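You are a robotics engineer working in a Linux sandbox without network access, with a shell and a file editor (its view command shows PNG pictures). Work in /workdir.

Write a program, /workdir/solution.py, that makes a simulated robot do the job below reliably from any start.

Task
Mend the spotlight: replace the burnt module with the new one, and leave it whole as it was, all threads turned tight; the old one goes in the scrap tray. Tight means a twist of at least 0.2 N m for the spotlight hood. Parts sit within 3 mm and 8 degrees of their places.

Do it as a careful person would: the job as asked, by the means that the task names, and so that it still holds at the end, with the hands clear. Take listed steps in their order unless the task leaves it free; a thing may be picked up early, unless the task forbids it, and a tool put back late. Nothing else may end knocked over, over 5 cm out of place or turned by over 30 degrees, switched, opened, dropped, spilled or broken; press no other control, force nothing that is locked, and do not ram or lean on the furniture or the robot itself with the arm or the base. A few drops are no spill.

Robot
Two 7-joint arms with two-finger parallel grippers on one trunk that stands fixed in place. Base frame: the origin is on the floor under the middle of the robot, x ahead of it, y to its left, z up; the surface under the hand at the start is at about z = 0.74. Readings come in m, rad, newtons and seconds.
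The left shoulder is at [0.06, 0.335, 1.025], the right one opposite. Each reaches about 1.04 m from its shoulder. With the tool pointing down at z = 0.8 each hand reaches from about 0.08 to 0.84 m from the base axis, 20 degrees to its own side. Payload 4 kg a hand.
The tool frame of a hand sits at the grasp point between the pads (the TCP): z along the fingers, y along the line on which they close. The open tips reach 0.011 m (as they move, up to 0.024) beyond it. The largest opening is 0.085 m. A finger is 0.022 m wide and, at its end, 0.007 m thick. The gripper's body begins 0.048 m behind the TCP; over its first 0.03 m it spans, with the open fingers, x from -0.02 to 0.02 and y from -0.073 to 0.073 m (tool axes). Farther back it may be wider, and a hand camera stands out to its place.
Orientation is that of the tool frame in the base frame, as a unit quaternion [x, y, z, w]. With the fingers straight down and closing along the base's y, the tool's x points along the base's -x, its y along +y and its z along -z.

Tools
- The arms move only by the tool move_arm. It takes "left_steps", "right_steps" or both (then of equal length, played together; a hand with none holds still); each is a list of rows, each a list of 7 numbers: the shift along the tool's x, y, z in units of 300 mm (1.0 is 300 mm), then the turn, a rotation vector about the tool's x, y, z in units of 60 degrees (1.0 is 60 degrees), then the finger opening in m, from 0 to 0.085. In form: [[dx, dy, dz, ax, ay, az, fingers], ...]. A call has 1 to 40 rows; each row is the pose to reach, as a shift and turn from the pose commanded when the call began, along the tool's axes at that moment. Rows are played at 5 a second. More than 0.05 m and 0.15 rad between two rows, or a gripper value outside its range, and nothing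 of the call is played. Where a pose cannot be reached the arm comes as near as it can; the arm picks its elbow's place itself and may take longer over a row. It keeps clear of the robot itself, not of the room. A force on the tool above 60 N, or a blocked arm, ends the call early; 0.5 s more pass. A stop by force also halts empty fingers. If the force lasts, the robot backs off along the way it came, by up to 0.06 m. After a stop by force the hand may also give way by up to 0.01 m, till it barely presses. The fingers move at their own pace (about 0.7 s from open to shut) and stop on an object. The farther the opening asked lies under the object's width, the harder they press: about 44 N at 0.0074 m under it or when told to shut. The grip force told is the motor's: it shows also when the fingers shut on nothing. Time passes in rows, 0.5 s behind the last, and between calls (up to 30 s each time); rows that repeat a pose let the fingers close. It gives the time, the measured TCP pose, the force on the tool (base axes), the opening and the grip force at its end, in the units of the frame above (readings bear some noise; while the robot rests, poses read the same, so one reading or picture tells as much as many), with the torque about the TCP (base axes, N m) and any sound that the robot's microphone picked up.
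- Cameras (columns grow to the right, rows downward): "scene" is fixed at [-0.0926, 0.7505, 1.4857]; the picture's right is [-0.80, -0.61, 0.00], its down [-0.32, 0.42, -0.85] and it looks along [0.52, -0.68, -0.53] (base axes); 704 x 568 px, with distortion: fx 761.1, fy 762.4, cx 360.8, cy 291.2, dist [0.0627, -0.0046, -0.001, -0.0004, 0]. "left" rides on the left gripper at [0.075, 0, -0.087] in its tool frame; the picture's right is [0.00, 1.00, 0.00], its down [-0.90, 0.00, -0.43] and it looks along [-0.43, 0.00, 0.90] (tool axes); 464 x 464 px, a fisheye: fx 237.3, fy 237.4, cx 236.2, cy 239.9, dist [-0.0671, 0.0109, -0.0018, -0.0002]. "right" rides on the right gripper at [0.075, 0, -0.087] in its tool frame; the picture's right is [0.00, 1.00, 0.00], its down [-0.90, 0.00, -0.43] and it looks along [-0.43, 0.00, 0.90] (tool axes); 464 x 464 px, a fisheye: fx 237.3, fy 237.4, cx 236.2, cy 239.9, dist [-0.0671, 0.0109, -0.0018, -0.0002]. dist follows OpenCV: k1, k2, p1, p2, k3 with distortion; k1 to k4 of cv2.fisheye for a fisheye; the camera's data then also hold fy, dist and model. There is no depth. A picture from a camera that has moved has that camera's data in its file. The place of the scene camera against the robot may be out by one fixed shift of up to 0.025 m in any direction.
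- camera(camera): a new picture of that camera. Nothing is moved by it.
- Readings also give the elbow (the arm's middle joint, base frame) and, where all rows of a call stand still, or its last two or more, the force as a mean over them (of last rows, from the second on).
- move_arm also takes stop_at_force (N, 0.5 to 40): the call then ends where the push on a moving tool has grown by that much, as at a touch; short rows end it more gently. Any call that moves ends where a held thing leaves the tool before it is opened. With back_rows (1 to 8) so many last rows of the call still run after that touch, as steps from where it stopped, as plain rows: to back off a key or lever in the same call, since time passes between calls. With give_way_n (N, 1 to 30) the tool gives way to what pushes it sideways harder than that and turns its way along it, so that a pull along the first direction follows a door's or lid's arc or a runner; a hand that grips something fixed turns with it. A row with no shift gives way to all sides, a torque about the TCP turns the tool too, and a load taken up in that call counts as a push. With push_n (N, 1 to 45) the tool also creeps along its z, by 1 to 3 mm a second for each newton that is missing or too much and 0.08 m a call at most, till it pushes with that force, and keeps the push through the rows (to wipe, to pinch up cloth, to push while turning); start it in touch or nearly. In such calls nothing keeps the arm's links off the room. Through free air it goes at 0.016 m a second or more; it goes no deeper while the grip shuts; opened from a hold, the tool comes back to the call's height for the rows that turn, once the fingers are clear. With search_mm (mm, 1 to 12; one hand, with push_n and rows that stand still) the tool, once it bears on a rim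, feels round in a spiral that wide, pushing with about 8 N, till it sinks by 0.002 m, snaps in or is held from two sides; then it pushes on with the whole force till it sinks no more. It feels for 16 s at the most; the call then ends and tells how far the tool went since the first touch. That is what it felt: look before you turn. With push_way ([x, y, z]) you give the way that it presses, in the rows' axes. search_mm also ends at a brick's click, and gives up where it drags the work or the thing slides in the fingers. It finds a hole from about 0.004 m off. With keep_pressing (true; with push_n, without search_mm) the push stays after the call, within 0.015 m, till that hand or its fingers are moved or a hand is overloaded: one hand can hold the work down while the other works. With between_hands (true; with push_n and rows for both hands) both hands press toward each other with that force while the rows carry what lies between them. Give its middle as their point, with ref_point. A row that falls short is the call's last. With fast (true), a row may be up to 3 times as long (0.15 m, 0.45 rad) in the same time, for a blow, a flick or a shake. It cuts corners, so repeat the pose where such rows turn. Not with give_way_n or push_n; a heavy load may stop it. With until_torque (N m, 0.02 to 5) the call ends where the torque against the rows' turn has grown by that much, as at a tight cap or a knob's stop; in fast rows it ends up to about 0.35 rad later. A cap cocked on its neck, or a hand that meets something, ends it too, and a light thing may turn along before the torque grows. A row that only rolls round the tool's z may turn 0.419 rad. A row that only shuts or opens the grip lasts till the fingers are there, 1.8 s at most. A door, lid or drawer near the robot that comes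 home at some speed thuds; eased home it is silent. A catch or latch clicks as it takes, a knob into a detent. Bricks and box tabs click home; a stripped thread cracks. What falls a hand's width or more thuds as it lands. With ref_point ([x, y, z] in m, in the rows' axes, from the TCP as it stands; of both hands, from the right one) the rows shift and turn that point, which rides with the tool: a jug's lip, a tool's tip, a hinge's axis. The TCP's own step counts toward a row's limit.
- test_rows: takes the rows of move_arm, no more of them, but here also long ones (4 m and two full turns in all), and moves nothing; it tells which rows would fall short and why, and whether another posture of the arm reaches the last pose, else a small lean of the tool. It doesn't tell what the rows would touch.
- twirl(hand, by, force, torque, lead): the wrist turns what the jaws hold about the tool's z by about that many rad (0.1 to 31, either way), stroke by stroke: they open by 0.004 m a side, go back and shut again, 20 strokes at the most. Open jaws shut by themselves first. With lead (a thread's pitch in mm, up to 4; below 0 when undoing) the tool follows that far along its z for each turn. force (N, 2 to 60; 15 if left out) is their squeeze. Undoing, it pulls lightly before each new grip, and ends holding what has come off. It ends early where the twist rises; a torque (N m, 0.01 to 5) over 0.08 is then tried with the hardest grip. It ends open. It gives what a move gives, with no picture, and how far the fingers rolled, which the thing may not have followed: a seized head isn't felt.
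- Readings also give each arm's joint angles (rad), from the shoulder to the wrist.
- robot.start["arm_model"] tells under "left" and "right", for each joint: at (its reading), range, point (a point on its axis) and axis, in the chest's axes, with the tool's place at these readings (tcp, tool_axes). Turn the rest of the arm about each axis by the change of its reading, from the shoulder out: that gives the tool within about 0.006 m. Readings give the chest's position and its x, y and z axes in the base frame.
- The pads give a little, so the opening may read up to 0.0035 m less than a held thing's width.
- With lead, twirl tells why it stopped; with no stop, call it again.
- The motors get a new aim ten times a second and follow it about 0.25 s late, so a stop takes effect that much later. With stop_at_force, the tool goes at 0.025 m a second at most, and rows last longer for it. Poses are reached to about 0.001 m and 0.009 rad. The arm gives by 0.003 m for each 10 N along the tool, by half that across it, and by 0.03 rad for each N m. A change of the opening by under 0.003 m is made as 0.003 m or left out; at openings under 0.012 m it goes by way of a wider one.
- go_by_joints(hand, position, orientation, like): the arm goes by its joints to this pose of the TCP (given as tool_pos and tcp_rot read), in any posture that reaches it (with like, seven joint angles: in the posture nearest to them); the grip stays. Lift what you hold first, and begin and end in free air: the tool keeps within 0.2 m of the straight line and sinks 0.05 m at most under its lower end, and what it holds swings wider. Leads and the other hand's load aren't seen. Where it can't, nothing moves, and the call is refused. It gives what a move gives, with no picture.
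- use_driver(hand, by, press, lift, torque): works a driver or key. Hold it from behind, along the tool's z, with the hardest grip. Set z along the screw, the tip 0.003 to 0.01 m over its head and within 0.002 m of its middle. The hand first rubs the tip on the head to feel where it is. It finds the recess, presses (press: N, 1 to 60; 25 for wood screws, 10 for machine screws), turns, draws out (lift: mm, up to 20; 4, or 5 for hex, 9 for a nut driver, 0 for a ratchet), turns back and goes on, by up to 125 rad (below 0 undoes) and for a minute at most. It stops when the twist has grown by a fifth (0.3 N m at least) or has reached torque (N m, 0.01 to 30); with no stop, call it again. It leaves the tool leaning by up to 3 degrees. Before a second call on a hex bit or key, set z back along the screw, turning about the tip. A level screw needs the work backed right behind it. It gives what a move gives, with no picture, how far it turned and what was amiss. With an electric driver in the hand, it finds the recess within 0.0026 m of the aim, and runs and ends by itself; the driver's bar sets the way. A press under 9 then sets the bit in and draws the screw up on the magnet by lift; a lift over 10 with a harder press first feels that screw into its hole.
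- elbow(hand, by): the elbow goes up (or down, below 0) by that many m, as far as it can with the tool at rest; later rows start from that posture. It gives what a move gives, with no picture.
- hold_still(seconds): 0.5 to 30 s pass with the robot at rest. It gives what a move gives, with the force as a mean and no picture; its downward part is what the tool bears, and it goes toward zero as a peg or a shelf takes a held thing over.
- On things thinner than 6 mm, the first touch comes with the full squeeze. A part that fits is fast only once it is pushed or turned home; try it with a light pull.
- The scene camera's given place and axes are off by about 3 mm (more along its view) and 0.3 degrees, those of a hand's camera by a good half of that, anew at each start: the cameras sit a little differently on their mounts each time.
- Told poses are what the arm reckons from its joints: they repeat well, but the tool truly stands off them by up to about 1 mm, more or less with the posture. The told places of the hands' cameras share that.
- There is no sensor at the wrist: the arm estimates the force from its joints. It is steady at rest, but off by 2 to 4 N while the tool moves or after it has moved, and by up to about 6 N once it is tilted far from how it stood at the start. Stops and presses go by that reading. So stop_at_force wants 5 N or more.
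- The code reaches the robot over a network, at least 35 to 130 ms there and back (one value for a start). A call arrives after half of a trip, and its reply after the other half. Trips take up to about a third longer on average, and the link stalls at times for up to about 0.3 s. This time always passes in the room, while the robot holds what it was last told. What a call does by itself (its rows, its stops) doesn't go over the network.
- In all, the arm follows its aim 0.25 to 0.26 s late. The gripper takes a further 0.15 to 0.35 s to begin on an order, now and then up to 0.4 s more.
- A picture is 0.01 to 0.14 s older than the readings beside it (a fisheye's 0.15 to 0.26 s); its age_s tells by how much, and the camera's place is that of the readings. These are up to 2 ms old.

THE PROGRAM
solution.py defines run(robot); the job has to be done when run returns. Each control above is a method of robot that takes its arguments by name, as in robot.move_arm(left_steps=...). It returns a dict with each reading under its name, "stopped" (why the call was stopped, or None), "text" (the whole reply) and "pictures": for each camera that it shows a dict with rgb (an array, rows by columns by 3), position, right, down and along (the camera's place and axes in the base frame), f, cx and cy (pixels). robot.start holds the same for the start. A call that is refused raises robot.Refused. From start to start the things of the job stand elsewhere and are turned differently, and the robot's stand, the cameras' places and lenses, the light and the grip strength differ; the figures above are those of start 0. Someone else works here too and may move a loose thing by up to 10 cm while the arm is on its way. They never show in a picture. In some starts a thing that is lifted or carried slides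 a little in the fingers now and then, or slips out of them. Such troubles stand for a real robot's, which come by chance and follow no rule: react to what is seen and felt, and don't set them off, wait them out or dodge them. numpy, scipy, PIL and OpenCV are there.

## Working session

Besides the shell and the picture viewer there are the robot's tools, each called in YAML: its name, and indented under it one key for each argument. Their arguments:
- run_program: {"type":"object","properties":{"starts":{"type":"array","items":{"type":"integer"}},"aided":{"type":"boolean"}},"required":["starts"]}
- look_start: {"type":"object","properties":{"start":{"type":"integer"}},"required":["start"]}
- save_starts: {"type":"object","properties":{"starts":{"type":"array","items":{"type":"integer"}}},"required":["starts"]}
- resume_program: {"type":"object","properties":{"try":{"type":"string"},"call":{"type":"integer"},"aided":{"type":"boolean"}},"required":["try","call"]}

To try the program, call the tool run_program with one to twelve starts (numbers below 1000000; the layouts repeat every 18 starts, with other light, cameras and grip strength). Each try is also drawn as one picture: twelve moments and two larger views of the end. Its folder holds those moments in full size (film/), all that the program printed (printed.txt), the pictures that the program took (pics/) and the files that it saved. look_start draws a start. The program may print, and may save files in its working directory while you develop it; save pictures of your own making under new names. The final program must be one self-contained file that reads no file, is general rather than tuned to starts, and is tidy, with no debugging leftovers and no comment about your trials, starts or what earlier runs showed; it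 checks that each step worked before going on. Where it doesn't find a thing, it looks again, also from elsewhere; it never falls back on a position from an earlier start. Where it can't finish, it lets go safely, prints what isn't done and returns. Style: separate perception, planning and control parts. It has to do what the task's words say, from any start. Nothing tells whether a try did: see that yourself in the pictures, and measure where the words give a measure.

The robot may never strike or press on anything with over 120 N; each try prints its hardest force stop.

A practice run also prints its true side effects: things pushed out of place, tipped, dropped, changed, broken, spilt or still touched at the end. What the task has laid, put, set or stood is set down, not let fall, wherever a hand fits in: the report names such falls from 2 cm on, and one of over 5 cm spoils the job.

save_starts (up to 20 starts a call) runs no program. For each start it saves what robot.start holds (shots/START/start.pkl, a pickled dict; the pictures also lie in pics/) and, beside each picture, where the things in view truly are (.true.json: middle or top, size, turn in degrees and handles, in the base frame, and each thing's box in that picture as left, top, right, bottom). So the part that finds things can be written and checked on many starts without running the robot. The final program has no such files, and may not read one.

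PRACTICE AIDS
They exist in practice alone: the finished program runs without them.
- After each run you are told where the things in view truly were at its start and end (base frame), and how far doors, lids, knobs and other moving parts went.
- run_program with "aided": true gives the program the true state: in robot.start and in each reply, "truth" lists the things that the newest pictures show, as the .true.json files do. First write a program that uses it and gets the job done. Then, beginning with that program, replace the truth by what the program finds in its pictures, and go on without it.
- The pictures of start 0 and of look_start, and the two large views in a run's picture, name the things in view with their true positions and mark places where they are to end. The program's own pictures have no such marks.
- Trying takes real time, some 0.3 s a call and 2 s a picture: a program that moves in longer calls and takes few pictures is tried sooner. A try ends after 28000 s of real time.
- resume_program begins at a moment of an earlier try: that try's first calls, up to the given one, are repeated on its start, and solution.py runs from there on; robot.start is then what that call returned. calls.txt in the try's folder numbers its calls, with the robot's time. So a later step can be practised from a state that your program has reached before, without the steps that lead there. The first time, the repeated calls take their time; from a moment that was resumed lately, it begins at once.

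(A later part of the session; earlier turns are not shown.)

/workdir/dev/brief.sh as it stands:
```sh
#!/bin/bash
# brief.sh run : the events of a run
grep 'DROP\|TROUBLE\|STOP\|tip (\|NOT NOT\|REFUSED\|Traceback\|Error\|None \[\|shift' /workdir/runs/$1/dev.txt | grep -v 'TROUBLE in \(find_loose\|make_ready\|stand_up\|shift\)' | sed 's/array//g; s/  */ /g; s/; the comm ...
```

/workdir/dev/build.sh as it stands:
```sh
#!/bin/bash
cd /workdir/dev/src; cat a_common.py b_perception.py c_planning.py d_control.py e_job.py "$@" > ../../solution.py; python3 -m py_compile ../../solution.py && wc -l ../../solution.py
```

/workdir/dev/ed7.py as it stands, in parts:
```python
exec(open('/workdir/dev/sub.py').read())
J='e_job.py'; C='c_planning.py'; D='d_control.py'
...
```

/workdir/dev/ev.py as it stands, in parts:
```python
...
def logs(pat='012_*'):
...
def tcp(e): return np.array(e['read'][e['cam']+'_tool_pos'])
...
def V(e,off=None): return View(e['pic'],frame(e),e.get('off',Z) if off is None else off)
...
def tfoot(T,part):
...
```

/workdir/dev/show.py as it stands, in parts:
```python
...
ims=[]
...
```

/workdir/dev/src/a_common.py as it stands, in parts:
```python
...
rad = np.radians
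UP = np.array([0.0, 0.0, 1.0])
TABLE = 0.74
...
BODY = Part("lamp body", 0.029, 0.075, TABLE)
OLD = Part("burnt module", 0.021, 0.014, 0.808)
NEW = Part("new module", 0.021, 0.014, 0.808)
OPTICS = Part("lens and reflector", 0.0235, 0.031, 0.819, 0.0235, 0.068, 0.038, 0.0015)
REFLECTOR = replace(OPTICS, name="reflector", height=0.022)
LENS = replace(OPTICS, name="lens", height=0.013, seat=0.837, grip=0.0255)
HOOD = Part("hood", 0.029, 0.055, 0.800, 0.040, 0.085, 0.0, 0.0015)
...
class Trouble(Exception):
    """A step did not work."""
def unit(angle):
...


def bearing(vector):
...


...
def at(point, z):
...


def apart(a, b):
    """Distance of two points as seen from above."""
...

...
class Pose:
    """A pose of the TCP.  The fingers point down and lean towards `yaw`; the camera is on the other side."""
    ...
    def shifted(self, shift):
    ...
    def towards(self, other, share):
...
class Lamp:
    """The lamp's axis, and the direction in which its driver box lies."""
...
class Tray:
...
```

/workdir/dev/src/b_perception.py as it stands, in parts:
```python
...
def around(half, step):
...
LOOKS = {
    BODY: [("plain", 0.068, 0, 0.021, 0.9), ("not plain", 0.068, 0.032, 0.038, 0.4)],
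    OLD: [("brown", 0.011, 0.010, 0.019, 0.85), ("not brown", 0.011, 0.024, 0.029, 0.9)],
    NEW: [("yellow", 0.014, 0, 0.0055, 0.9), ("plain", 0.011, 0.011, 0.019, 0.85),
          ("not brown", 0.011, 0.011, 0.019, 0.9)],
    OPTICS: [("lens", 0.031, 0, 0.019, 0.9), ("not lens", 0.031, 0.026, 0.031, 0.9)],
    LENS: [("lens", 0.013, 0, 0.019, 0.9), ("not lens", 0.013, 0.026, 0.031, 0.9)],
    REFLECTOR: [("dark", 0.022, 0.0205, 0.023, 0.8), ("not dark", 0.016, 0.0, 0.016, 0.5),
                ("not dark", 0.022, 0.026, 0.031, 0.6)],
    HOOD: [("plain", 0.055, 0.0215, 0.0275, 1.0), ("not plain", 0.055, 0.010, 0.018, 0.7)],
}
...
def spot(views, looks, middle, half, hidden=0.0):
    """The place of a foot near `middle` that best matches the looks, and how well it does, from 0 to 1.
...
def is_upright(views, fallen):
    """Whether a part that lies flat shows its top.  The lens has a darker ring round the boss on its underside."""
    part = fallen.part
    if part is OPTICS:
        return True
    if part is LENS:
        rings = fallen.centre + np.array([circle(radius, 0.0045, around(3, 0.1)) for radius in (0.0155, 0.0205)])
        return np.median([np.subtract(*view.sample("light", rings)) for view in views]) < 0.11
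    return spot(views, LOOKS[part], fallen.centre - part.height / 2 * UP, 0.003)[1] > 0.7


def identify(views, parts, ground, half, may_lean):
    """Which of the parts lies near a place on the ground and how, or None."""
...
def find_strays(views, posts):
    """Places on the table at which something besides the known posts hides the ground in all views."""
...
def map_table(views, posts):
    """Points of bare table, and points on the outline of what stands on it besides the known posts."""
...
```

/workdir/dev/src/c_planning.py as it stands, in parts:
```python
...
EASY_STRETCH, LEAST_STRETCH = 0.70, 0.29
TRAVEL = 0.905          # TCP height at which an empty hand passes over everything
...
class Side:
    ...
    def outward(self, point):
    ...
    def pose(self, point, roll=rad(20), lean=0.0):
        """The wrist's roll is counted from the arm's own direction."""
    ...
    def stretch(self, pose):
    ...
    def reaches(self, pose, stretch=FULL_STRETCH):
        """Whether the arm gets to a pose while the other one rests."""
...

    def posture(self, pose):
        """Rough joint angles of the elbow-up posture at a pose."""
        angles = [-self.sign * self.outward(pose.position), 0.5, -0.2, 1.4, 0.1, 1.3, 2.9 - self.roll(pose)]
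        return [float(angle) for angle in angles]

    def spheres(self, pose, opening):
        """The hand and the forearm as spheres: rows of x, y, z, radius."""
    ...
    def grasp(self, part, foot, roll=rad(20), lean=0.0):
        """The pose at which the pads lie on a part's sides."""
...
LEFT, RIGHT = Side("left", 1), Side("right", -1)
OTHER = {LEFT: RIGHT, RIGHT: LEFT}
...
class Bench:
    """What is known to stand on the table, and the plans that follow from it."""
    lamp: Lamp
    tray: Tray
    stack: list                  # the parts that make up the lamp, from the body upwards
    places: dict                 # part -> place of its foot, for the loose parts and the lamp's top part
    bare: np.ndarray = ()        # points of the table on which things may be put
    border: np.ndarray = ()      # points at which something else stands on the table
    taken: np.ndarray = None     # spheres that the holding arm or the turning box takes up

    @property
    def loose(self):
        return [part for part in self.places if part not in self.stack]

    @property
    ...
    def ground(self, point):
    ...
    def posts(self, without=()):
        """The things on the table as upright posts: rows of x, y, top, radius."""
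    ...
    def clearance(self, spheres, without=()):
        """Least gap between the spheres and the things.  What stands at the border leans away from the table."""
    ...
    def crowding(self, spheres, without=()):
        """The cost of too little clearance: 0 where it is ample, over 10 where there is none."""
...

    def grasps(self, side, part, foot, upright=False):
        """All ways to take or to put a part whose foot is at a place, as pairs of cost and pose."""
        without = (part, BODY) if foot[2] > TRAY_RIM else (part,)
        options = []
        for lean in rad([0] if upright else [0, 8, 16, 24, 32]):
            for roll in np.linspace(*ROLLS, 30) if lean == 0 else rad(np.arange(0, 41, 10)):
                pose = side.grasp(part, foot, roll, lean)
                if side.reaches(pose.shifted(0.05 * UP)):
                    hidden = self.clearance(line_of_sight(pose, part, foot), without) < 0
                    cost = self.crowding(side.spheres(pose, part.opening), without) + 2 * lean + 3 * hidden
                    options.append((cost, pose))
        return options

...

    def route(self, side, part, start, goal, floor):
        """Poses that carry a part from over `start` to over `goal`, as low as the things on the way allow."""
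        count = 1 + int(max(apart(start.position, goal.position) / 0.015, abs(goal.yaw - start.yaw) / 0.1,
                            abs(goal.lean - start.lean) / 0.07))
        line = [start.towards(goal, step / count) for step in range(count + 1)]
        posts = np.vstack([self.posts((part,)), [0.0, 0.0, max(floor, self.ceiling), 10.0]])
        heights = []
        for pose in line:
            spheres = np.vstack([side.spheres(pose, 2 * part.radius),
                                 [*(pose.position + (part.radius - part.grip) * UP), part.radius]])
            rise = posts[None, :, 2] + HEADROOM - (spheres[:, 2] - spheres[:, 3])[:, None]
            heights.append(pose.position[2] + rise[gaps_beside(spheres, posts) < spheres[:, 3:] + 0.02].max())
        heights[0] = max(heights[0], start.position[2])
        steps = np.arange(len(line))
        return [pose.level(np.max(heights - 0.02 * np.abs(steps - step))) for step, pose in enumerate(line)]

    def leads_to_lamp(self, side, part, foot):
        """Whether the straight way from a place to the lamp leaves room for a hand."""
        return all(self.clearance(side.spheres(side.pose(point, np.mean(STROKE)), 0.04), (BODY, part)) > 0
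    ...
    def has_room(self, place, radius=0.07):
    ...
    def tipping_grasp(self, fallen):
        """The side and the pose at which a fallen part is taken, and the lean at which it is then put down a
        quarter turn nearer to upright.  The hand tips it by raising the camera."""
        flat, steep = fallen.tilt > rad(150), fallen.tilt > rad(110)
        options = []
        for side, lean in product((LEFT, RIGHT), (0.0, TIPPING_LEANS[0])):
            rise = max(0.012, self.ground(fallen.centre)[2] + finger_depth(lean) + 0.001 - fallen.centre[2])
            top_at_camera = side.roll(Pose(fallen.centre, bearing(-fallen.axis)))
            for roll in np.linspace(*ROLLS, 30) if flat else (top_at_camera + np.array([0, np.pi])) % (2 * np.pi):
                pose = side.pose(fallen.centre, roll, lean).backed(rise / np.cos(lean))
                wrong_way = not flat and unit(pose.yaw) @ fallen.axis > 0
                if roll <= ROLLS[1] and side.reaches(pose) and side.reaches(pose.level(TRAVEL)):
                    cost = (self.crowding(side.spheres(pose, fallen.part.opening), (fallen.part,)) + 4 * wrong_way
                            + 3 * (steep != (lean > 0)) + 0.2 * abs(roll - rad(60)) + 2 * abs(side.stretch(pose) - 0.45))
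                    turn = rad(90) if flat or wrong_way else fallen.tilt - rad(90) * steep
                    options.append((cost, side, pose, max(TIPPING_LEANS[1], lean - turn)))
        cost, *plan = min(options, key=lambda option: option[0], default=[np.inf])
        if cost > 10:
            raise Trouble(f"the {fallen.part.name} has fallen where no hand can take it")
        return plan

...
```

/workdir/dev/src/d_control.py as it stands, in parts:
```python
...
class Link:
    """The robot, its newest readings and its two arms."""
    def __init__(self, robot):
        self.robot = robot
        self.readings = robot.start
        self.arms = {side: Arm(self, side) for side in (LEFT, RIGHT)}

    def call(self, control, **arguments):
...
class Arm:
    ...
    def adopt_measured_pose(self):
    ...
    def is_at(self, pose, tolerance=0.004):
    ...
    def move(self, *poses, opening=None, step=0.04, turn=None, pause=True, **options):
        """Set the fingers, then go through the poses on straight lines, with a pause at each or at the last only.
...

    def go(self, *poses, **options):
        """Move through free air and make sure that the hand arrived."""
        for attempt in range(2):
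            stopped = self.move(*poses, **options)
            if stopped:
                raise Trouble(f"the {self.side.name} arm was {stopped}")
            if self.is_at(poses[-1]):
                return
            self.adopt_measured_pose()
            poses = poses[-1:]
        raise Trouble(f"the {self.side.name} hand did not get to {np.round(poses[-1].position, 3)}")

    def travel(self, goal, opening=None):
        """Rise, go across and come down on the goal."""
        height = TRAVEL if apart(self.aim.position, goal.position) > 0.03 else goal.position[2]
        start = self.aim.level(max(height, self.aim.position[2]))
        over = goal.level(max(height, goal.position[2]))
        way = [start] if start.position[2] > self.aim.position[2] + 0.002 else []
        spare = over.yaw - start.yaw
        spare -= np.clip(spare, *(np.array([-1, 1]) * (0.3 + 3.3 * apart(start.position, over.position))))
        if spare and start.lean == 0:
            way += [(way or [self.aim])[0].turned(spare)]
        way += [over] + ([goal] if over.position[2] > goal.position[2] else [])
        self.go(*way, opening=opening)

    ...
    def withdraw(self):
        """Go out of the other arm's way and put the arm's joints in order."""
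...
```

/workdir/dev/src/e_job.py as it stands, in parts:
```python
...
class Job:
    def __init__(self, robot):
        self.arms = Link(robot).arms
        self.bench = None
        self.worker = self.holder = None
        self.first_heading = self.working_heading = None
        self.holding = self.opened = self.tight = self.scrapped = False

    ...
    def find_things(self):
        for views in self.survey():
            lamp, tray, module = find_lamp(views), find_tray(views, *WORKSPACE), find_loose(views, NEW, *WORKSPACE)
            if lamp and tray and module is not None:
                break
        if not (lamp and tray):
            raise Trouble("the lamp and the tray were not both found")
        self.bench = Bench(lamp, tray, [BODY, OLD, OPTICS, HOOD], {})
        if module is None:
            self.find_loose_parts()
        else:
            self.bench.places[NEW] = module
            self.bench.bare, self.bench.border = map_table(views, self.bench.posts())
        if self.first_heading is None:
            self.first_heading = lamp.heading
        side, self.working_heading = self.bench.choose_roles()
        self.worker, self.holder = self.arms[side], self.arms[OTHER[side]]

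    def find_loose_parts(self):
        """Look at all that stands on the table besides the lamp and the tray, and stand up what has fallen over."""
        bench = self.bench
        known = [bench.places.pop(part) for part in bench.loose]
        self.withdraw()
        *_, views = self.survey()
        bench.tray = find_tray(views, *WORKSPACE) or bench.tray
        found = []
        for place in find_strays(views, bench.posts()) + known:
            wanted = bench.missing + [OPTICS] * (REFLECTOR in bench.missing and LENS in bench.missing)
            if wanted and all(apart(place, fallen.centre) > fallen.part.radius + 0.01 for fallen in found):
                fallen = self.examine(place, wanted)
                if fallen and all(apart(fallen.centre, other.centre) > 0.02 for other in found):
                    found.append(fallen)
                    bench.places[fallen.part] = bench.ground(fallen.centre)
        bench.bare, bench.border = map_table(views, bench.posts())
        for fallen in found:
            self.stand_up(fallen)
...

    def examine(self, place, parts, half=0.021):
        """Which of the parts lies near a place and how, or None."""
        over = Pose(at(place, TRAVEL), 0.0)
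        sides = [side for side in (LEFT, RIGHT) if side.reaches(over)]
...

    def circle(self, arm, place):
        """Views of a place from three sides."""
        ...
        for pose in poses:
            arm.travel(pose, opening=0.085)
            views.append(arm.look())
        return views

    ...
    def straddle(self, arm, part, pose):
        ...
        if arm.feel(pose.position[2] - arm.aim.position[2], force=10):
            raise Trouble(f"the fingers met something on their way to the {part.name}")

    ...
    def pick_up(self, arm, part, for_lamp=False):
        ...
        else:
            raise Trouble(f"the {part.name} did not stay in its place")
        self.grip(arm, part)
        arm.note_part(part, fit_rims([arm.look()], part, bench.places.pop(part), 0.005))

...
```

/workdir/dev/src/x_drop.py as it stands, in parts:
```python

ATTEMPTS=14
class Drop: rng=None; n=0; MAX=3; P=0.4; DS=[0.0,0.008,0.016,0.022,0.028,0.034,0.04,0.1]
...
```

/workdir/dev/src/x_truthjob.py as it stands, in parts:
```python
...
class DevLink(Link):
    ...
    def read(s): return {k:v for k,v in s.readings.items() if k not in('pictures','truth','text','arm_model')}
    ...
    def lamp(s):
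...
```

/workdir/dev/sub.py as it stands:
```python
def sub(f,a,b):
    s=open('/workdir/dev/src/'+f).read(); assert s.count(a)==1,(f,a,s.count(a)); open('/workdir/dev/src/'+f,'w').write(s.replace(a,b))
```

View /workdir/dev/a.png

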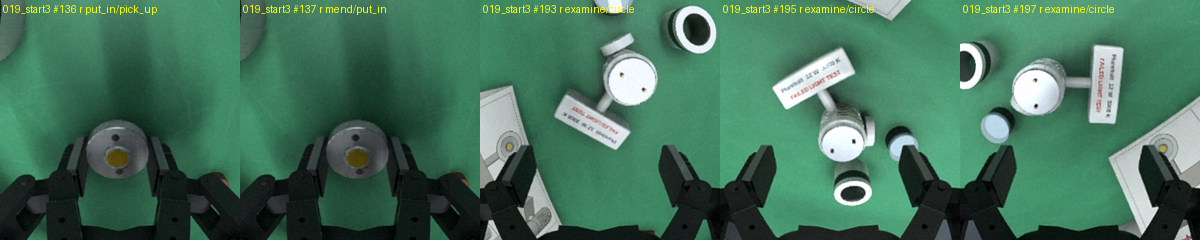

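```bash
cd /workdir; cat > dev/ed8.py <<'EOF'
exec(open('/workdir/dev/sub.py').read())
P='b_perception.py'; J='e_job.py'; C='c_planning.py'; D='d_control.py'
def between(f,a,b):
    s=open('/workdir/dev/src/'+f).read(); i=s.index(a); return s[i:s.index(b,i)]
sub(P,between(P,'    REFLECTOR: [("dark"','    HOOD: [("plain"'),'''    REFLECTOR: [("dark", 0.022, 0.0205, 0.023, 0.8), ("not dark", 0.022, 0.026, 0.031, 0.4)],
''')
sub(P,'''    return spot(views, LOOKS[part], fallen.centre - part.height / 2 * UP, 0.003)[1] > 0.7''',
'''    mirror = [("not dark", 0.016, 0.0, 0.016, 0.5)] * (part is REFLECTOR)
    return spot(views, LOOKS[part] + mirror, fallen.centre - part.height / 2 * UP, 0.003)[1] > 0.7''')
sub(J,between(J,'        found = []\n','        bench.bare, bench.border = map_table(views, bench.posts())\n        for fallen'),'''        beside_lamp = list(bench.lamp.axis + circle(0.045, 0.0, bench.lamp.heading + rad([60, 120, 180, 240, 300])))
        found, visited = [], []
        while bench.missing:
            places = [place for place in find_strays(views, bench.posts()) + known + beside_lamp
                      if bench.has_room(place, 0.0) and all(apart(place, other) > 0.02 for other in visited)]
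            if not places:
                break
            visited.append(places[0])
            stacked = [OPTICS] * (REFLECTOR in bench.missing and LENS in bench.missing)
            fallen = self.examine(places[0], bench.missing + stacked)
            if fallen and bench.has_room(fallen.centre, -0.005):
                found.append(fallen)
                bench.places[fallen.part] = bench.ground(fallen.centre)
''')
sub(J,'''            arm.travel(pose, opening=0.085)
            views.append''','''            arm.travel(pose, opening=0.085, roughly=True)
            views.append''')
sub(D,between(D,'    def go(self','    def travel'),'''    def go(self, *poses, roughly=False, **options):
        """Move through free air and make sure that the hand arrived, if only roughly."""
        for attempt in range(2):
            stopped = self.move(*poses, **options)
            if stopped:
                raise self.failure(poses[-1], f"the {self.side.name} arm was {stopped}")
            if self.is_at(poses[-1]):
                return
            self.adopt_measured_pose()
            if roughly and np.linalg.norm(self.position - poses[-1].position) < 0.02:
                return
            poses = poses[-1:]
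        raise self.failure(poses[-1], f"the {self.side.name} hand did not get to {np.round(poses[-1].position, 3)}")

    def failure(self, pose, message):
        """Note a pose that is better not tried again."""
        self.link.failed.append((self.side, pose))
        return Trouble(message)

''')
sub(D,'def travel(self, goal, opening=None):','def travel(self, goal, **options):')
sub(D,'self.go(*way, opening=opening)','self.go(*way, **options)')
sub(D,'''        self.readings = robot.start
''','''        self.readings = robot.start
        self.failed = []    # pairs of a side and a pose that it did not get to
''')
sub(J,'raise Trouble(f"the fingers met something on their way to the {part.name}")','raise arm.failure(pose, f"the fingers met something on their way to the {part.name}")')
sub(J,'''        else:
            raise Trouble(f"the {part.name} did not stay in its place")''','''        else:
            raise arm.failure(pose, f"the {part.name} did not stay in its place")''')
sub(J,'''        self.arms = Link(robot).arms
''','''        self.link = Link(robot)
        self.arms = self.link.arms
''')
sub(J,'[BODY, OLD, OPTICS, HOOD], {})','[BODY, OLD, OPTICS, HOOD], {}, self.link.failed)')
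sub(C,'''    bare: np.ndarray = ()''','''    failed: list                 # pairs of a side and a pose that it did not get to
    bare: np.ndarray = ()''')
sub(C,'''    def grasps(self''','''    def doubt(self, side, pose):
        """The cost of being like poses that have failed."""
        return 2.5 * sum(side is other_side and apart(pose.position, other.position) < 0.03
                         and abs(pose.yaw - other.yaw) < rad(25) for other_side, other in self.failed)

    def grasps(self''')
sub(C,'''                    cost = self.crowding(side.spheres(pose, part.opening), without) + 2 * lean + 3 * hidden
                    options.append((cost, pose))''','''                    cost = self.crowding(side.spheres(pose, part.opening), without) + self.doubt(side, pose)
                    options.append((cost + 2 * lean + 3 * hidden, pose))''')
sub(C,'''(fallen.part,)) + 4 * wrong_way
                            + 3 * (steep != (lean > 0)) + 0.2 * abs(roll - rad(60)) + 2 * abs(side.stretch(pose) - 0.45))''','''(fallen.part,))
                            + self.doubt(side, pose) + 4 * wrong_way + 3 * (steep != (lean > 0))
                            + 0.2 * abs(roll - rad(60)) + 2 * abs(side.stretch(pose) - 0.45))''')
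sub(C,'''        if cost > 10:
            raise Trouble(f"the {fallen''','''        if cost > 12:
            raise Trouble(f"the {fallen''')
EOF
python3 dev/ed8.py; grep -n 'def has_room' -A2 dev/src/c_planning.py; sed -i 's/^ATTEMPTS=14/ATTEMPTS=9/' dev/src/x_drop.py; dev/build.sh x_dev.py x_drop.py
```

```text
264:    def has_room(self, place, radius=0.07):
265-        return self.clearance(np.array([[*at(place, TABLE), radius]])) > 0
266-
1726 ../../solution.py
```

run_program:
  starts: [3,8,1,7,10,13]
  aided: true

```text
start 3: the program ran to its end; ended at 1005 s after 441 calls; force stops 0; side effects: none; picture: runs/020_start3/film.png
truly, at the start (base frame, m): spotlight body middle [0.621, -0.199, 0.777], turned -39.0 degrees; module middle [0.65, -0.066, 0.747], turned -91.0 degrees; spotlight lens middle [0.6, -0.225, 0.844], turned -39.0 degrees; spotlight hood middle [0.6, -0.225, 0.827], turned -39.0 degrees; scrap tray top [0.601, 0.232, 0.744], turned -110.0 degrees; scrap tray middle [0.601, 0.232, 0.756], turned -110.0 degrees
truly, at the end (base frame, m): spotlight body middle [0.621, -0.198, 0.777], turned -39.0 degrees; spotlight lens middle [0.599, -0.222, 0.844], turned 121.0 degrees; spotlight hood middle [0.599, -0.224, 0.827], turned 148.0 degrees; burnt module middle [0.6, 0.231, 0.751], turned -58.0 degrees; scrap tray top [0.601, 0.232, 0.744], turned -110.0 degrees; scrap tray middle [0.601, 0.232, 0.756], turned -110.0 degrees
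Interrupted: the new module slipped in the fingers.
Interrupted: the new module slipped in the fingers.
The spotlight is mended, and the burnt module is in the scrap tray.

start 8: the program ran to its end; ended at 1431 s after 761 calls; force stops 0; side effects: none; picture: runs/020_start8/film.png
truly, at the start (base frame, m): spotlight body middle [0.576, -0.019, 0.777], turned -161.0 degrees; module middle [0.742, 0.043, 0.747], turned 110.0 degrees; spotlight lens middle [0.565, 0.012, 0.844], turned -161.0 degrees; spotlight hood middle [0.565, 0.012, 0.827], turned -161.0 degrees; scrap tray top [0.664, 0.264, 0.744], turned -64.0 degrees; scrap tray middle [0.664, 0.264, 0.756], turned -64.0 degrees
truly, at the end (base frame, m): spotlight body middle [0.57, -0.021, 0.777], turned -159.0 degrees; module middle [0.708, 0.031, 0.747], turned 161.0 degrees; reflector middle [0.484, 0.08, 0.751], turned 176.0 degrees; spotlight lens middle [0.484, 0.08, 0.765], turned 172.0 degrees; spotlight hood middle [0.513, 0.216, 0.767], turned -135.0 degrees; burnt module middle [0.575, 0.109, 0.747], turned -170.0 degrees; scrap tray top [0.664, 0.264, 0.744], turned -64.0 degrees; yellow lamp middle [0.44, -0.77, 0.792], turned -90.0 degrees; red lamp middle [0.516, -0.77, 0.792], turned -90.0 degrees; scrap tray middle [0.664, 0.264, 0.756], turned -64.0 degrees; long divider middle [0.307, -0.85, 0.773], turned -90.0 degrees
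Interrupted: the hood slipped in the fingers.
Interrupted: the hood slipped in the fingers.
Interrupted: the new module slipped in the fingers.
Interrupted: not found: new module.
Interrupted: not found: new module.
Interrupted: not found: new module.
Interrupted: not found: new module.
Interrupted: not found: new module.
Interrupted: not found: new module.
Not done: replace the module; close the lamp and tighten its hood; put the burnt module in the tray.

start 1: the program ran to its end; ended at 859 s after 412 calls; force stops 0; side effects: none; picture: runs/020_start1/film.png
truly, at the start (base frame, m): spotlight body middle [0.584, 0.048, 0.777], turned -39.0 degrees; module middle [0.541, -0.113, 0.747], turned -22.0 degrees; spotlight lens middle [0.563, 0.022, 0.844], turned -39.0 degrees; spotlight hood middle [0.563, 0.022, 0.827], turned -39.0 degrees; scrap tray top [0.582, 0.285, 0.744], turned -52.0 degrees; scrap tray middle [0.582, 0.285, 0.756], turned -52.0 degrees; leaflet middle [0.865, 0.103, 0.873], turned -94.0 degrees
truly, at the end (base frame, m): spotlight body middle [0.58, 0.05, 0.777], turned -34.0 degrees; spotlight lens middle [0.562, 0.022, 0.844], turned -127.0 degrees; spotlight hood middle [0.561, 0.022, 0.827], turned -11.0 degrees; burnt module middle [0.58, 0.278, 0.751], turned -59.0 degrees; scrap tray top [0.582, 0.285, 0.744], turned -52.0 degrees; scrap tray middle [0.582, 0.285, 0.756], turned -52.0 degrees; yellow lamp middle [0.44, -0.82, 0.792], turned -90.0 degrees; red lamp middle [0.516, -0.82, 0.792], turned -90.0 degrees
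Interrupted: the lens and reflector slipped in the fingers.
Interrupted: the reflector slipped in the fingers.
The spotlight is mended, and the burnt module is in the scrap tray.

start 7: the program ran to its end; ended at 1628 s after 837 calls; force stops 0; side effects: spot lens on the floor; spot burnt was dropped, not set down; picture: runs/020_start7/film.png
truly, at the start (base frame, m): spotlight body middle [0.544, -0.004, 0.777], turned -126.0 degrees; module middle [0.562, -0.161, 0.747], turned 108.0 degrees; spotlight lens middle [0.517, 0.015, 0.844], turned -126.0 degrees; spotlight hood middle [0.517, 0.015, 0.827], turned -126.0 degrees; scrap tray top [0.553, 0.267, 0.744], turned -54.0 degrees; scrap tray middle [0.553, 0.267, 0.756], turned -54.0 degrees; leaflet middle [0.831, -0.05, 0.873], turned -87.0 degrees
truly, at the end (base frame, m): spotlight body middle [0.523, -0.018, 0.777], turned -172.0 degrees; module middle [0.517, 0.015, 0.815], turned -171.0 degrees; reflector middle [0.44, -0.197, 0.751], turned 46.0 degrees; spotlight hood middle [0.455, 0.095, 0.767], turned -157.0 degrees; burnt module middle [0.373, 0.01, 0.747], turned -47.0 degrees; scrap tray top [0.553, 0.268, 0.744], turned -54.0 degrees; scrap tray middle [0.553, 0.268, 0.756], turned -54.0 degrees; red lamp middle [0.466, -0.82, 0.792], turned -90.0 degrees
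Interrupted: the burnt module slipped in the fingers.
Interrupted: the lens and reflector slipped in the fingers.
Interrupted: the reflector slipped in the fingers.
Interrupted: not found: lens.
Interrupted: not found: lens.
Interrupted: not found: lens.
Interrupted: not found: lens.
Interrupted: not found: lens.
Interrupted: not found: lens.
Not done: close the lamp and tighten its hood; turn the lamp back; put the burnt module in the tray.

start 10: the program ran to its end; ended at 1331 s after 676 calls; force stops 0; side effects: none; picture: runs/020_start10/film.png
truly, at the start (base frame, m): spotlight body middle [0.682, 0.033, 0.777], turned -93.0 degrees; module middle [0.737, -0.116, 0.747], turned -115.0 degrees; spotlight lens middle [0.649, 0.034, 0.844], turned -93.0 degrees; spotlight hood middle [0.649, 0.034, 0.827], turned -93.0 degrees; scrap tray top [0.757, 0.233, 0.744], turned -60.0 degrees; scrap tray middle [0.757, 0.233, 0.756], turned -60.0 degrees
truly, at the end (base frame, m): spotlight body middle [0.666, 0.006, 0.777], turned -147.0 degrees; module middle [0.53, 0.068, 0.747], turned -109.0 degrees; reflector middle [0.452, 0.242, 0.751], turned -25.0 degrees; spotlight lens middle [0.173, -0.004, 0.052], turned 178.0 degrees; spotlight hood middle [0.605, 0.125, 0.767], turned -31.0 degrees; burnt module middle [0.648, 0.033, 0.815], turned -147.0 degrees; scrap tray top [0.757, 0.233, 0.744], turned -60.0 degrees; yellow lamp middle [0.54, -0.77, 0.792], turned -90.0 degrees
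Interrupted: the new module slipped in the fingers.
Interrupted: the lens and reflector slipped in the fingers.
Interrupted: the reflector slipped in the fingers.
Interrupted: not found: lens.
Interrupted: not found: lens.
Interrupted: not found: lens.
Interrupted: not found: lens.
Interrupted: not found: lens.
Interrupted: not found: lens.
Not done: replace the module; close the lamp and tighten its hood; turn the lamp back; put the burnt module in the tray.

start 13: the program ran to its end; ended at 382 s after 172 calls; force stops 0; side effects: none; picture: runs/020_start13/film.png
truly, at the start (base frame, m): spotlight body middle [0.512, -0.009, 0.777], turned -102.0 degrees; module middle [0.614, -0.251, 0.747], turned 7.0 degrees; spotlight lens middle [0.479, -0.002, 0.844], turned -102.0 degrees; spotlight hood middle [0.479, -0.002, 0.827], turned -102.0 degrees; scrap tray top [0.5, 0.163, 0.744], turned -98.0 degrees; scrap tray middle [0.5, 0.163, 0.756], turned -98.0 degrees; leaflet middle [0.803, -0.087, 0.873], turned -80.0 degrees
truly, at the end (base frame, m): spotlight body middle [0.512, -0.009, 0.777], turned -102.0 degrees; module middle [0.303, 0.236, 0.747], turned 41.0 degrees; spotlight lens middle [0.479, -0.002, 0.844], turned -102.0 degrees; spotlight hood middle [0.479, -0.002, 0.827], turned -102.0 degrees; scrap tray top [0.5, 0.163, 0.744], turned -98.0 degrees; scrap tray middle [0.5, 0.163, 0.756], turned -98.0 degrees
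Interrupted: the new module slipped in the fingers.
Interrupted: the new module slipped in the fingers.
Interrupted: the new module slipped in the fingers.
Interrupted: the new module lies where the left hand cannot take it.
Interrupted: the new module lies where the left hand cannot take it.
Interrupted: the new module lies where the left hand cannot take it.
Interrupted: the new module lies where the left hand cannot take it.
Interrupted: the new module lies where the left hand cannot take it.
Interrupted: the new module lies where the left hand cannot take it.
Not done: replace the module; close the lamp and tighten its hood; put the burnt module in the tray.
```

```bash
cd /workdir; ls runs/020_start8; for s in 8 7 10 13; do echo == $s; dev/brief.sh 020_start$s 11; done
```

```text
calls.pkl
calls.txt
dev.txt
film
film.png
log.pkl
pics
printed.txt
solution.py
== 8
 5 #4 shift new module 
 160 #69 STOP stopped in row 6 (left hand): the held thing left the tool
 162 #70 TROUBLE in carry the hood slipped in the fingers
 162 #70 TROUBLE in take_out the hood slipped in the fingers
 295 #133 DROP hood d 0.008 foot [0.5546 0.017 0.8704]
 301 #137 TROUBLE in take_out the hood slipped in the fingers
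 502 #241 DROP new module d 0.040 foot [0.5979 0.0218 0.8345]
 508 #245 TROUBLE in put_in the new module slipped in the fingers
 564 #272 -> examine [0.702 0.033 0.74 ] None ['burn', 'new ', 'refl', 'lens', 'hood', 'lens']
 612 #298 -> examine [ 0.57 -0.036 0.74 ] None ['new ']
 622 #304 -> examine [0.744 0.252 0.74 ] None ['new ']
== 7
 231 #99 DROP burnt module d 0.040 foot [0.4779 0.0219 0.8344]
 236 #103 TROUBLE in take_out the burnt module slipped in the fingers
 458 #214 DROP lens and reflector d 0.040 foot [0.5348 0.0526 0.8423]
 464 #218 TROUBLE in put_in the lens and reflector slipped in the fingers
 567 #271 -> examine [ 0.531 -0.036 0.74 ] None ['lens']
 576 #277 -> examine [ 0.559 -0.0014 0.74 ] None ['lens']
 585 #283 -> examine [0.5523 0.0431 0.74 ] None ['lens']
 594 #289 -> examine [0.5105 0.0596 0.74 ] None ['lens']
 603 #295 -> examine [0.4753 0.0316 0.74 ] None ['lens']
 612 #301 -> examine [ 0.4819 -0.0129 0.74 ] None ['lens']
 612 #301 tip ('reflector', ([0.5785, 0.09 , 0.753 ]), ([-0., -0., -1.]))
== 10
 4 #4 shift new module 
 44 #17 DROP new module d 0.055 foot [ 0.6131 -0.0116 0.8751]
 63 #27 shift new module 
 302 #127 DROP lens and reflector d 0.021 foot [0.628 0.0274 0.8417]
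 308 #131 TROUBLE in take_out the lens and reflector slipped in the fingers
 409 #183 -> examine [0.657 0.093 0.74 ] None ['lens']
 409 #183 -> examine [0.849 0.219 0.74 ] None ['lens']
 409 #183 -> examine [0.675 0.003 0.74 ] None ['lens']
 409 #183 -> examine [ 0.747 -0.018 0.74 ] None ['lens']
 409 #183 -> examine [0.6927 0.0357 0.74 ] None ['lens']
 420 #189 -> examine [0.6678 0.0733 0.74 ] None ['lens']
== 13
 4 #4 shift new module 
 54 #17 DROP new module d 0.061 foot [ 0.4316 -0.0428 0.875 ]
 72 #27 shift new module 
 102 #40 DROP new module d 0.069 foot [ 0.4325 -0.044 0.8724]
 180 #82 tip ('new module', ([ 0.421 , -0.0265, 0.751 ]), ([-0., -0., -1.]))
 214 #93 DROP new module d 0.265 foot [0.351 0.237 0.8003]
 219 #97 TROUBLE in tip the new module slipped in the fingers
 219 #97 TROUBLE in find_things the new module slipped in the fingers
 238 #108 shift new module 
 247 #110 TROUBLE in pick_up the new module lies where the left hand cannot take it
 264 #120 shift new module 
```

```bash
cd /workdir; python3 dev/show.py dev/a.png 6 0.8 "(90,90,390,390)" 020_start8:267-272,293-298; grep -n 'examine' runs/020_start8/dev.txt | sed -n '3,16p' | cut -c1-120 | sed 's/  */ /g'; python3 dev/t5.py 020_start8 272 272 left module
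```

```text
40: 382 #178 -> examine new module [0.6815 0.0495 0.7475] tilt 0 true [0.682, 0.049, 0.747] 0
68: 564 #272 -> examine [0.702 0.033 0.74 ] None ['burn', 'new ', 'refl', 'lens', 'hood', 'lens']
69: 578 #280 -> examine burnt module [0.575 0.11 0.746] tilt 0 true [0.575, 0.109, 0.747] 0
70: 590 #286 -> examine lens and reflector [0.4835 0.0805 0.767 ] tilt 0 true [0.484, 0.08, 0.751] 0
71: 601 #292 -> examine hood [0.513 0.216 0.768] tilt 0 true [0.513, 0.216, 0.767] 0
72: 612 #298 -> examine [ 0.57 -0.036 0.74 ] None ['new ']
73: 622 #304 -> examine [0.744 0.252 0.74 ] None ['new ']
74: 632 #310 -> examine [0.6029 0.0043 0.74 ] None ['new ']
75: 641 #316 -> examine [0.5868 0.0463 0.74 ] None ['new ']
76: 650 #322 -> examine [0.5424 0.0534 0.74 ] None ['new ']
77: 658 #328 -> examine [0.5141 0.0184 0.74 ] None ['new ']
78: 667 #334 -> examine [ 0.5302 -0.0236 0.74 ] None ['new ']
86: 714 #357 -> examine [0.702 0.033 0.74 ] None ['burn', 'new ', 'refl', 'lens', 'hood', 'lens']
87: 728 #365 -> examine burnt module [0.575 0.11 0.746] tilt 0 true [0.575, 0.109, 0.747] 0
272 find_loose_parts/survey [0.5  0.42 1.03] y0 l12 w0.085 F2 [0.708, 0.031, 0.747] 0 
```

View /workdir/dev/a.png

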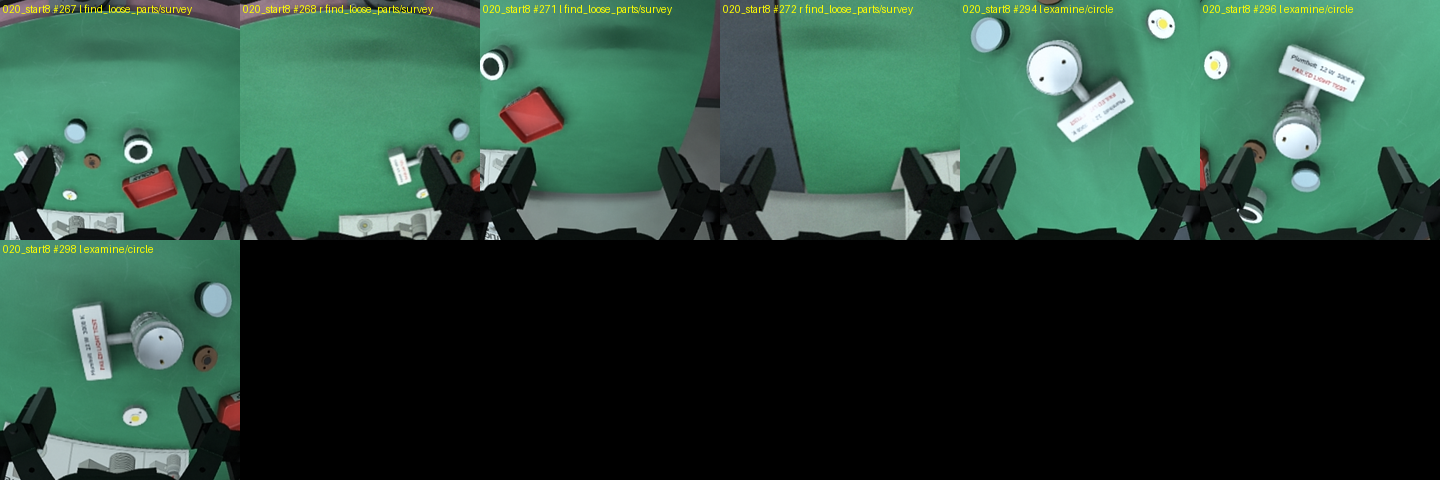

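```bash
cd /workdir; cat > dev/ed9.py <<'EOF'
exec(open('/workdir/dev/sub.py').read())
P='b_perception.py'; J='e_job.py'; C='c_planning.py'; D='d_control.py'
def between(f,a,b):
    s=open('/workdir/dev/src/'+f).read(); i=s.index(a); return s[i:s.index(b,i)]
sub(J,between(J,'        over = Pose(at(place, TRAVEL), 0.0)','    def circle'),'''        options = [(15 * apart(point, place) + abs(side.stretch(Pose(point, 0.0)) - 0.45) - arm.calibrated, arm, point)
                   for side, arm in self.arms.items() for point in side.vantage_points(place)]
        if not options:
            return None
        cost, arm, point = min(options, key=lambda option: option[0])
        self.arms[OTHER[arm.side]].withdraw()
        may_lean = arm.calibrated or not self.bench.has_room(place, 0.035)
        return identify(self.circle(arm, point), parts, self.bench.ground(place), half, may_lean)

''')
sub(C,'''    def posture(self''','''    def vantage_points(self, place):
        """Points over or nearly over a place at which the upright hand can turn about."""
        points = at(place, TRAVEL) + around(0.15, 0.01)[:, None] * unit(self.outward(place))
        return [point for point in points if self.reaches(Pose(point, 0.0), EASY_STRETCH)]

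    def posture(self''')
sub(C,'if lean == 0 else rad(np.arange(0, 41, 10)):','if lean == 0 else rad([0, 10, 20, 30, 40, 160, 180, 200]):')
sub(C,between(C,'    def route(self','        posts = np.vstack([self.posts((part,))'),'''    def route(self, side, part, start, goal, floor):
        """Poses that carry a part from over `start` to over `goal`: straight, or round what is high."""
        across = unit(bearing(goal.position - start.position) + np.pi / 2)
        straight, *bent = (self.way(side, part, [start, start.towards(goal, 0.5).shifted(shift * across), goal], floor)
                           for shift in (0.0, -0.08, 0.08, -0.16, 0.16))
        free = [way for way in bent if all(
            side.reaches(pose, EASY_STRETCH) and self.clearance(side.spheres(pose, 2 * part.radius), (part,)) > 0.01
            for pose in way[len(way) // 4:-len(way) // 4])]
        return min([straight, *free], key=lambda way: sum((pose.position[2] - part.grip - TABLE) ** 2 for pose in way))

    def way(self, side, part, corners, floor):
        """Poses along straight lines between the corners, as low as the things on the way allow."""
        line = corners[:1]
        for start, end in zip(corners, corners[1:]):
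            count = 1 + int(max(apart(start.position, end.position) / 0.015, abs(end.yaw - start.yaw) / 0.1,
                                abs(end.lean - start.lean) / 0.07))
            line += [start.towards(end, (step + 1) / count) for step in range(count)]
''')
sub(C,'heights[0] = max(heights[0], start.position[2])','heights[0] = max(heights[0], line[0].position[2])')
EOF
python3 dev/ed9.py
cat > dev/t8.py <<'EOF'
exec(open('/workdir/dev/ev.py').read())
ALL=[OLD,NEW,OPTICS,LENS,REFLECTOR,HOOD]
for run,L in logs('020_start8'):
    C=[e for e in L if 'examine' in e['tag']][6:30]
    for i in range(0,len(C),3):
        g=C[i:i+3]; T=g[2]['known']; out=[]
        for p in (NEW,OLD,OPTICS,HOOD):
            f=tfoot(T,p); d=apart(f,tcp(g[0]))
            if 0.04<d<0.16:
                vs=[V(e) for e in g]; r=identify(vs,[p],at(f,TABLE),0.009,True)
                out.append((p.name[:4],round(d,2),r and round(np.degrees(r.tilt))))
        print(g[2]['n'],out)
B=Bench(Lamp(np.array([0.479,-0.002,TABLE]),0.0),Tray(np.array([0.5,0.2,TABLE]),0.0),[BODY,OLD,OPTICS,HOOD],{},[])
for a,b in (([0.6,-0.2],[0.4,0.08]),([0.45,-0.2],[0.5,0.2]),([0.6,-0.25],[0.4,-0.2])):
    t0=time.time(); w=B.route(RIGHT,NEW,RIGHT.grasp(NEW,at(a,TABLE)),RIGHT.grasp(NEW,at(b,TABLE)),TABLE); print(len(w),w[len(w)//2].position,max(p.position[2] for p in w),time.time()-t0)
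EOF
python3 dev/t8.py
```

```text
178 [('burn', 0.12, None), ('lens', 0.12, None)]
280 [('new ', 0.16, 0), ('lens', 0.09, 0), ('hood', 0.12, 0)]
286 [('burn', 0.09, 0), ('hood', 0.14, None)]
292 [('burn', 0.12, 0), ('lens', 0.13, 0)]
298 [('new ', 0.15, 0), ('burn', 0.14, 0), ('lens', 0.14, 0)]
304 []
310 [('new ', 0.11, 0), ('burn', 0.11, 0), ('lens', 0.14, 0)]
316 [('new ', 0.12, 0), ('burn', 0.06, 0), ('lens', 0.11, 0)]
33 [ 0.37  -0.153  0.783] 0.8330000000000002 0.04767918586730957
37 [0.316 0.02  0.783] 0.8148000000000001 0.0511782169342041
15 [ 0.5   -0.225  0.783] 0.7828 0.03407549858093262
```

```bash
cd /workdir; dev/build.sh x_dev.py; rm -rf dev/keep/019_start{1,8} dev/keep/018_start5; cp -r dev/src dev/old/src021
```

```text
1722 ../../solution.py
```

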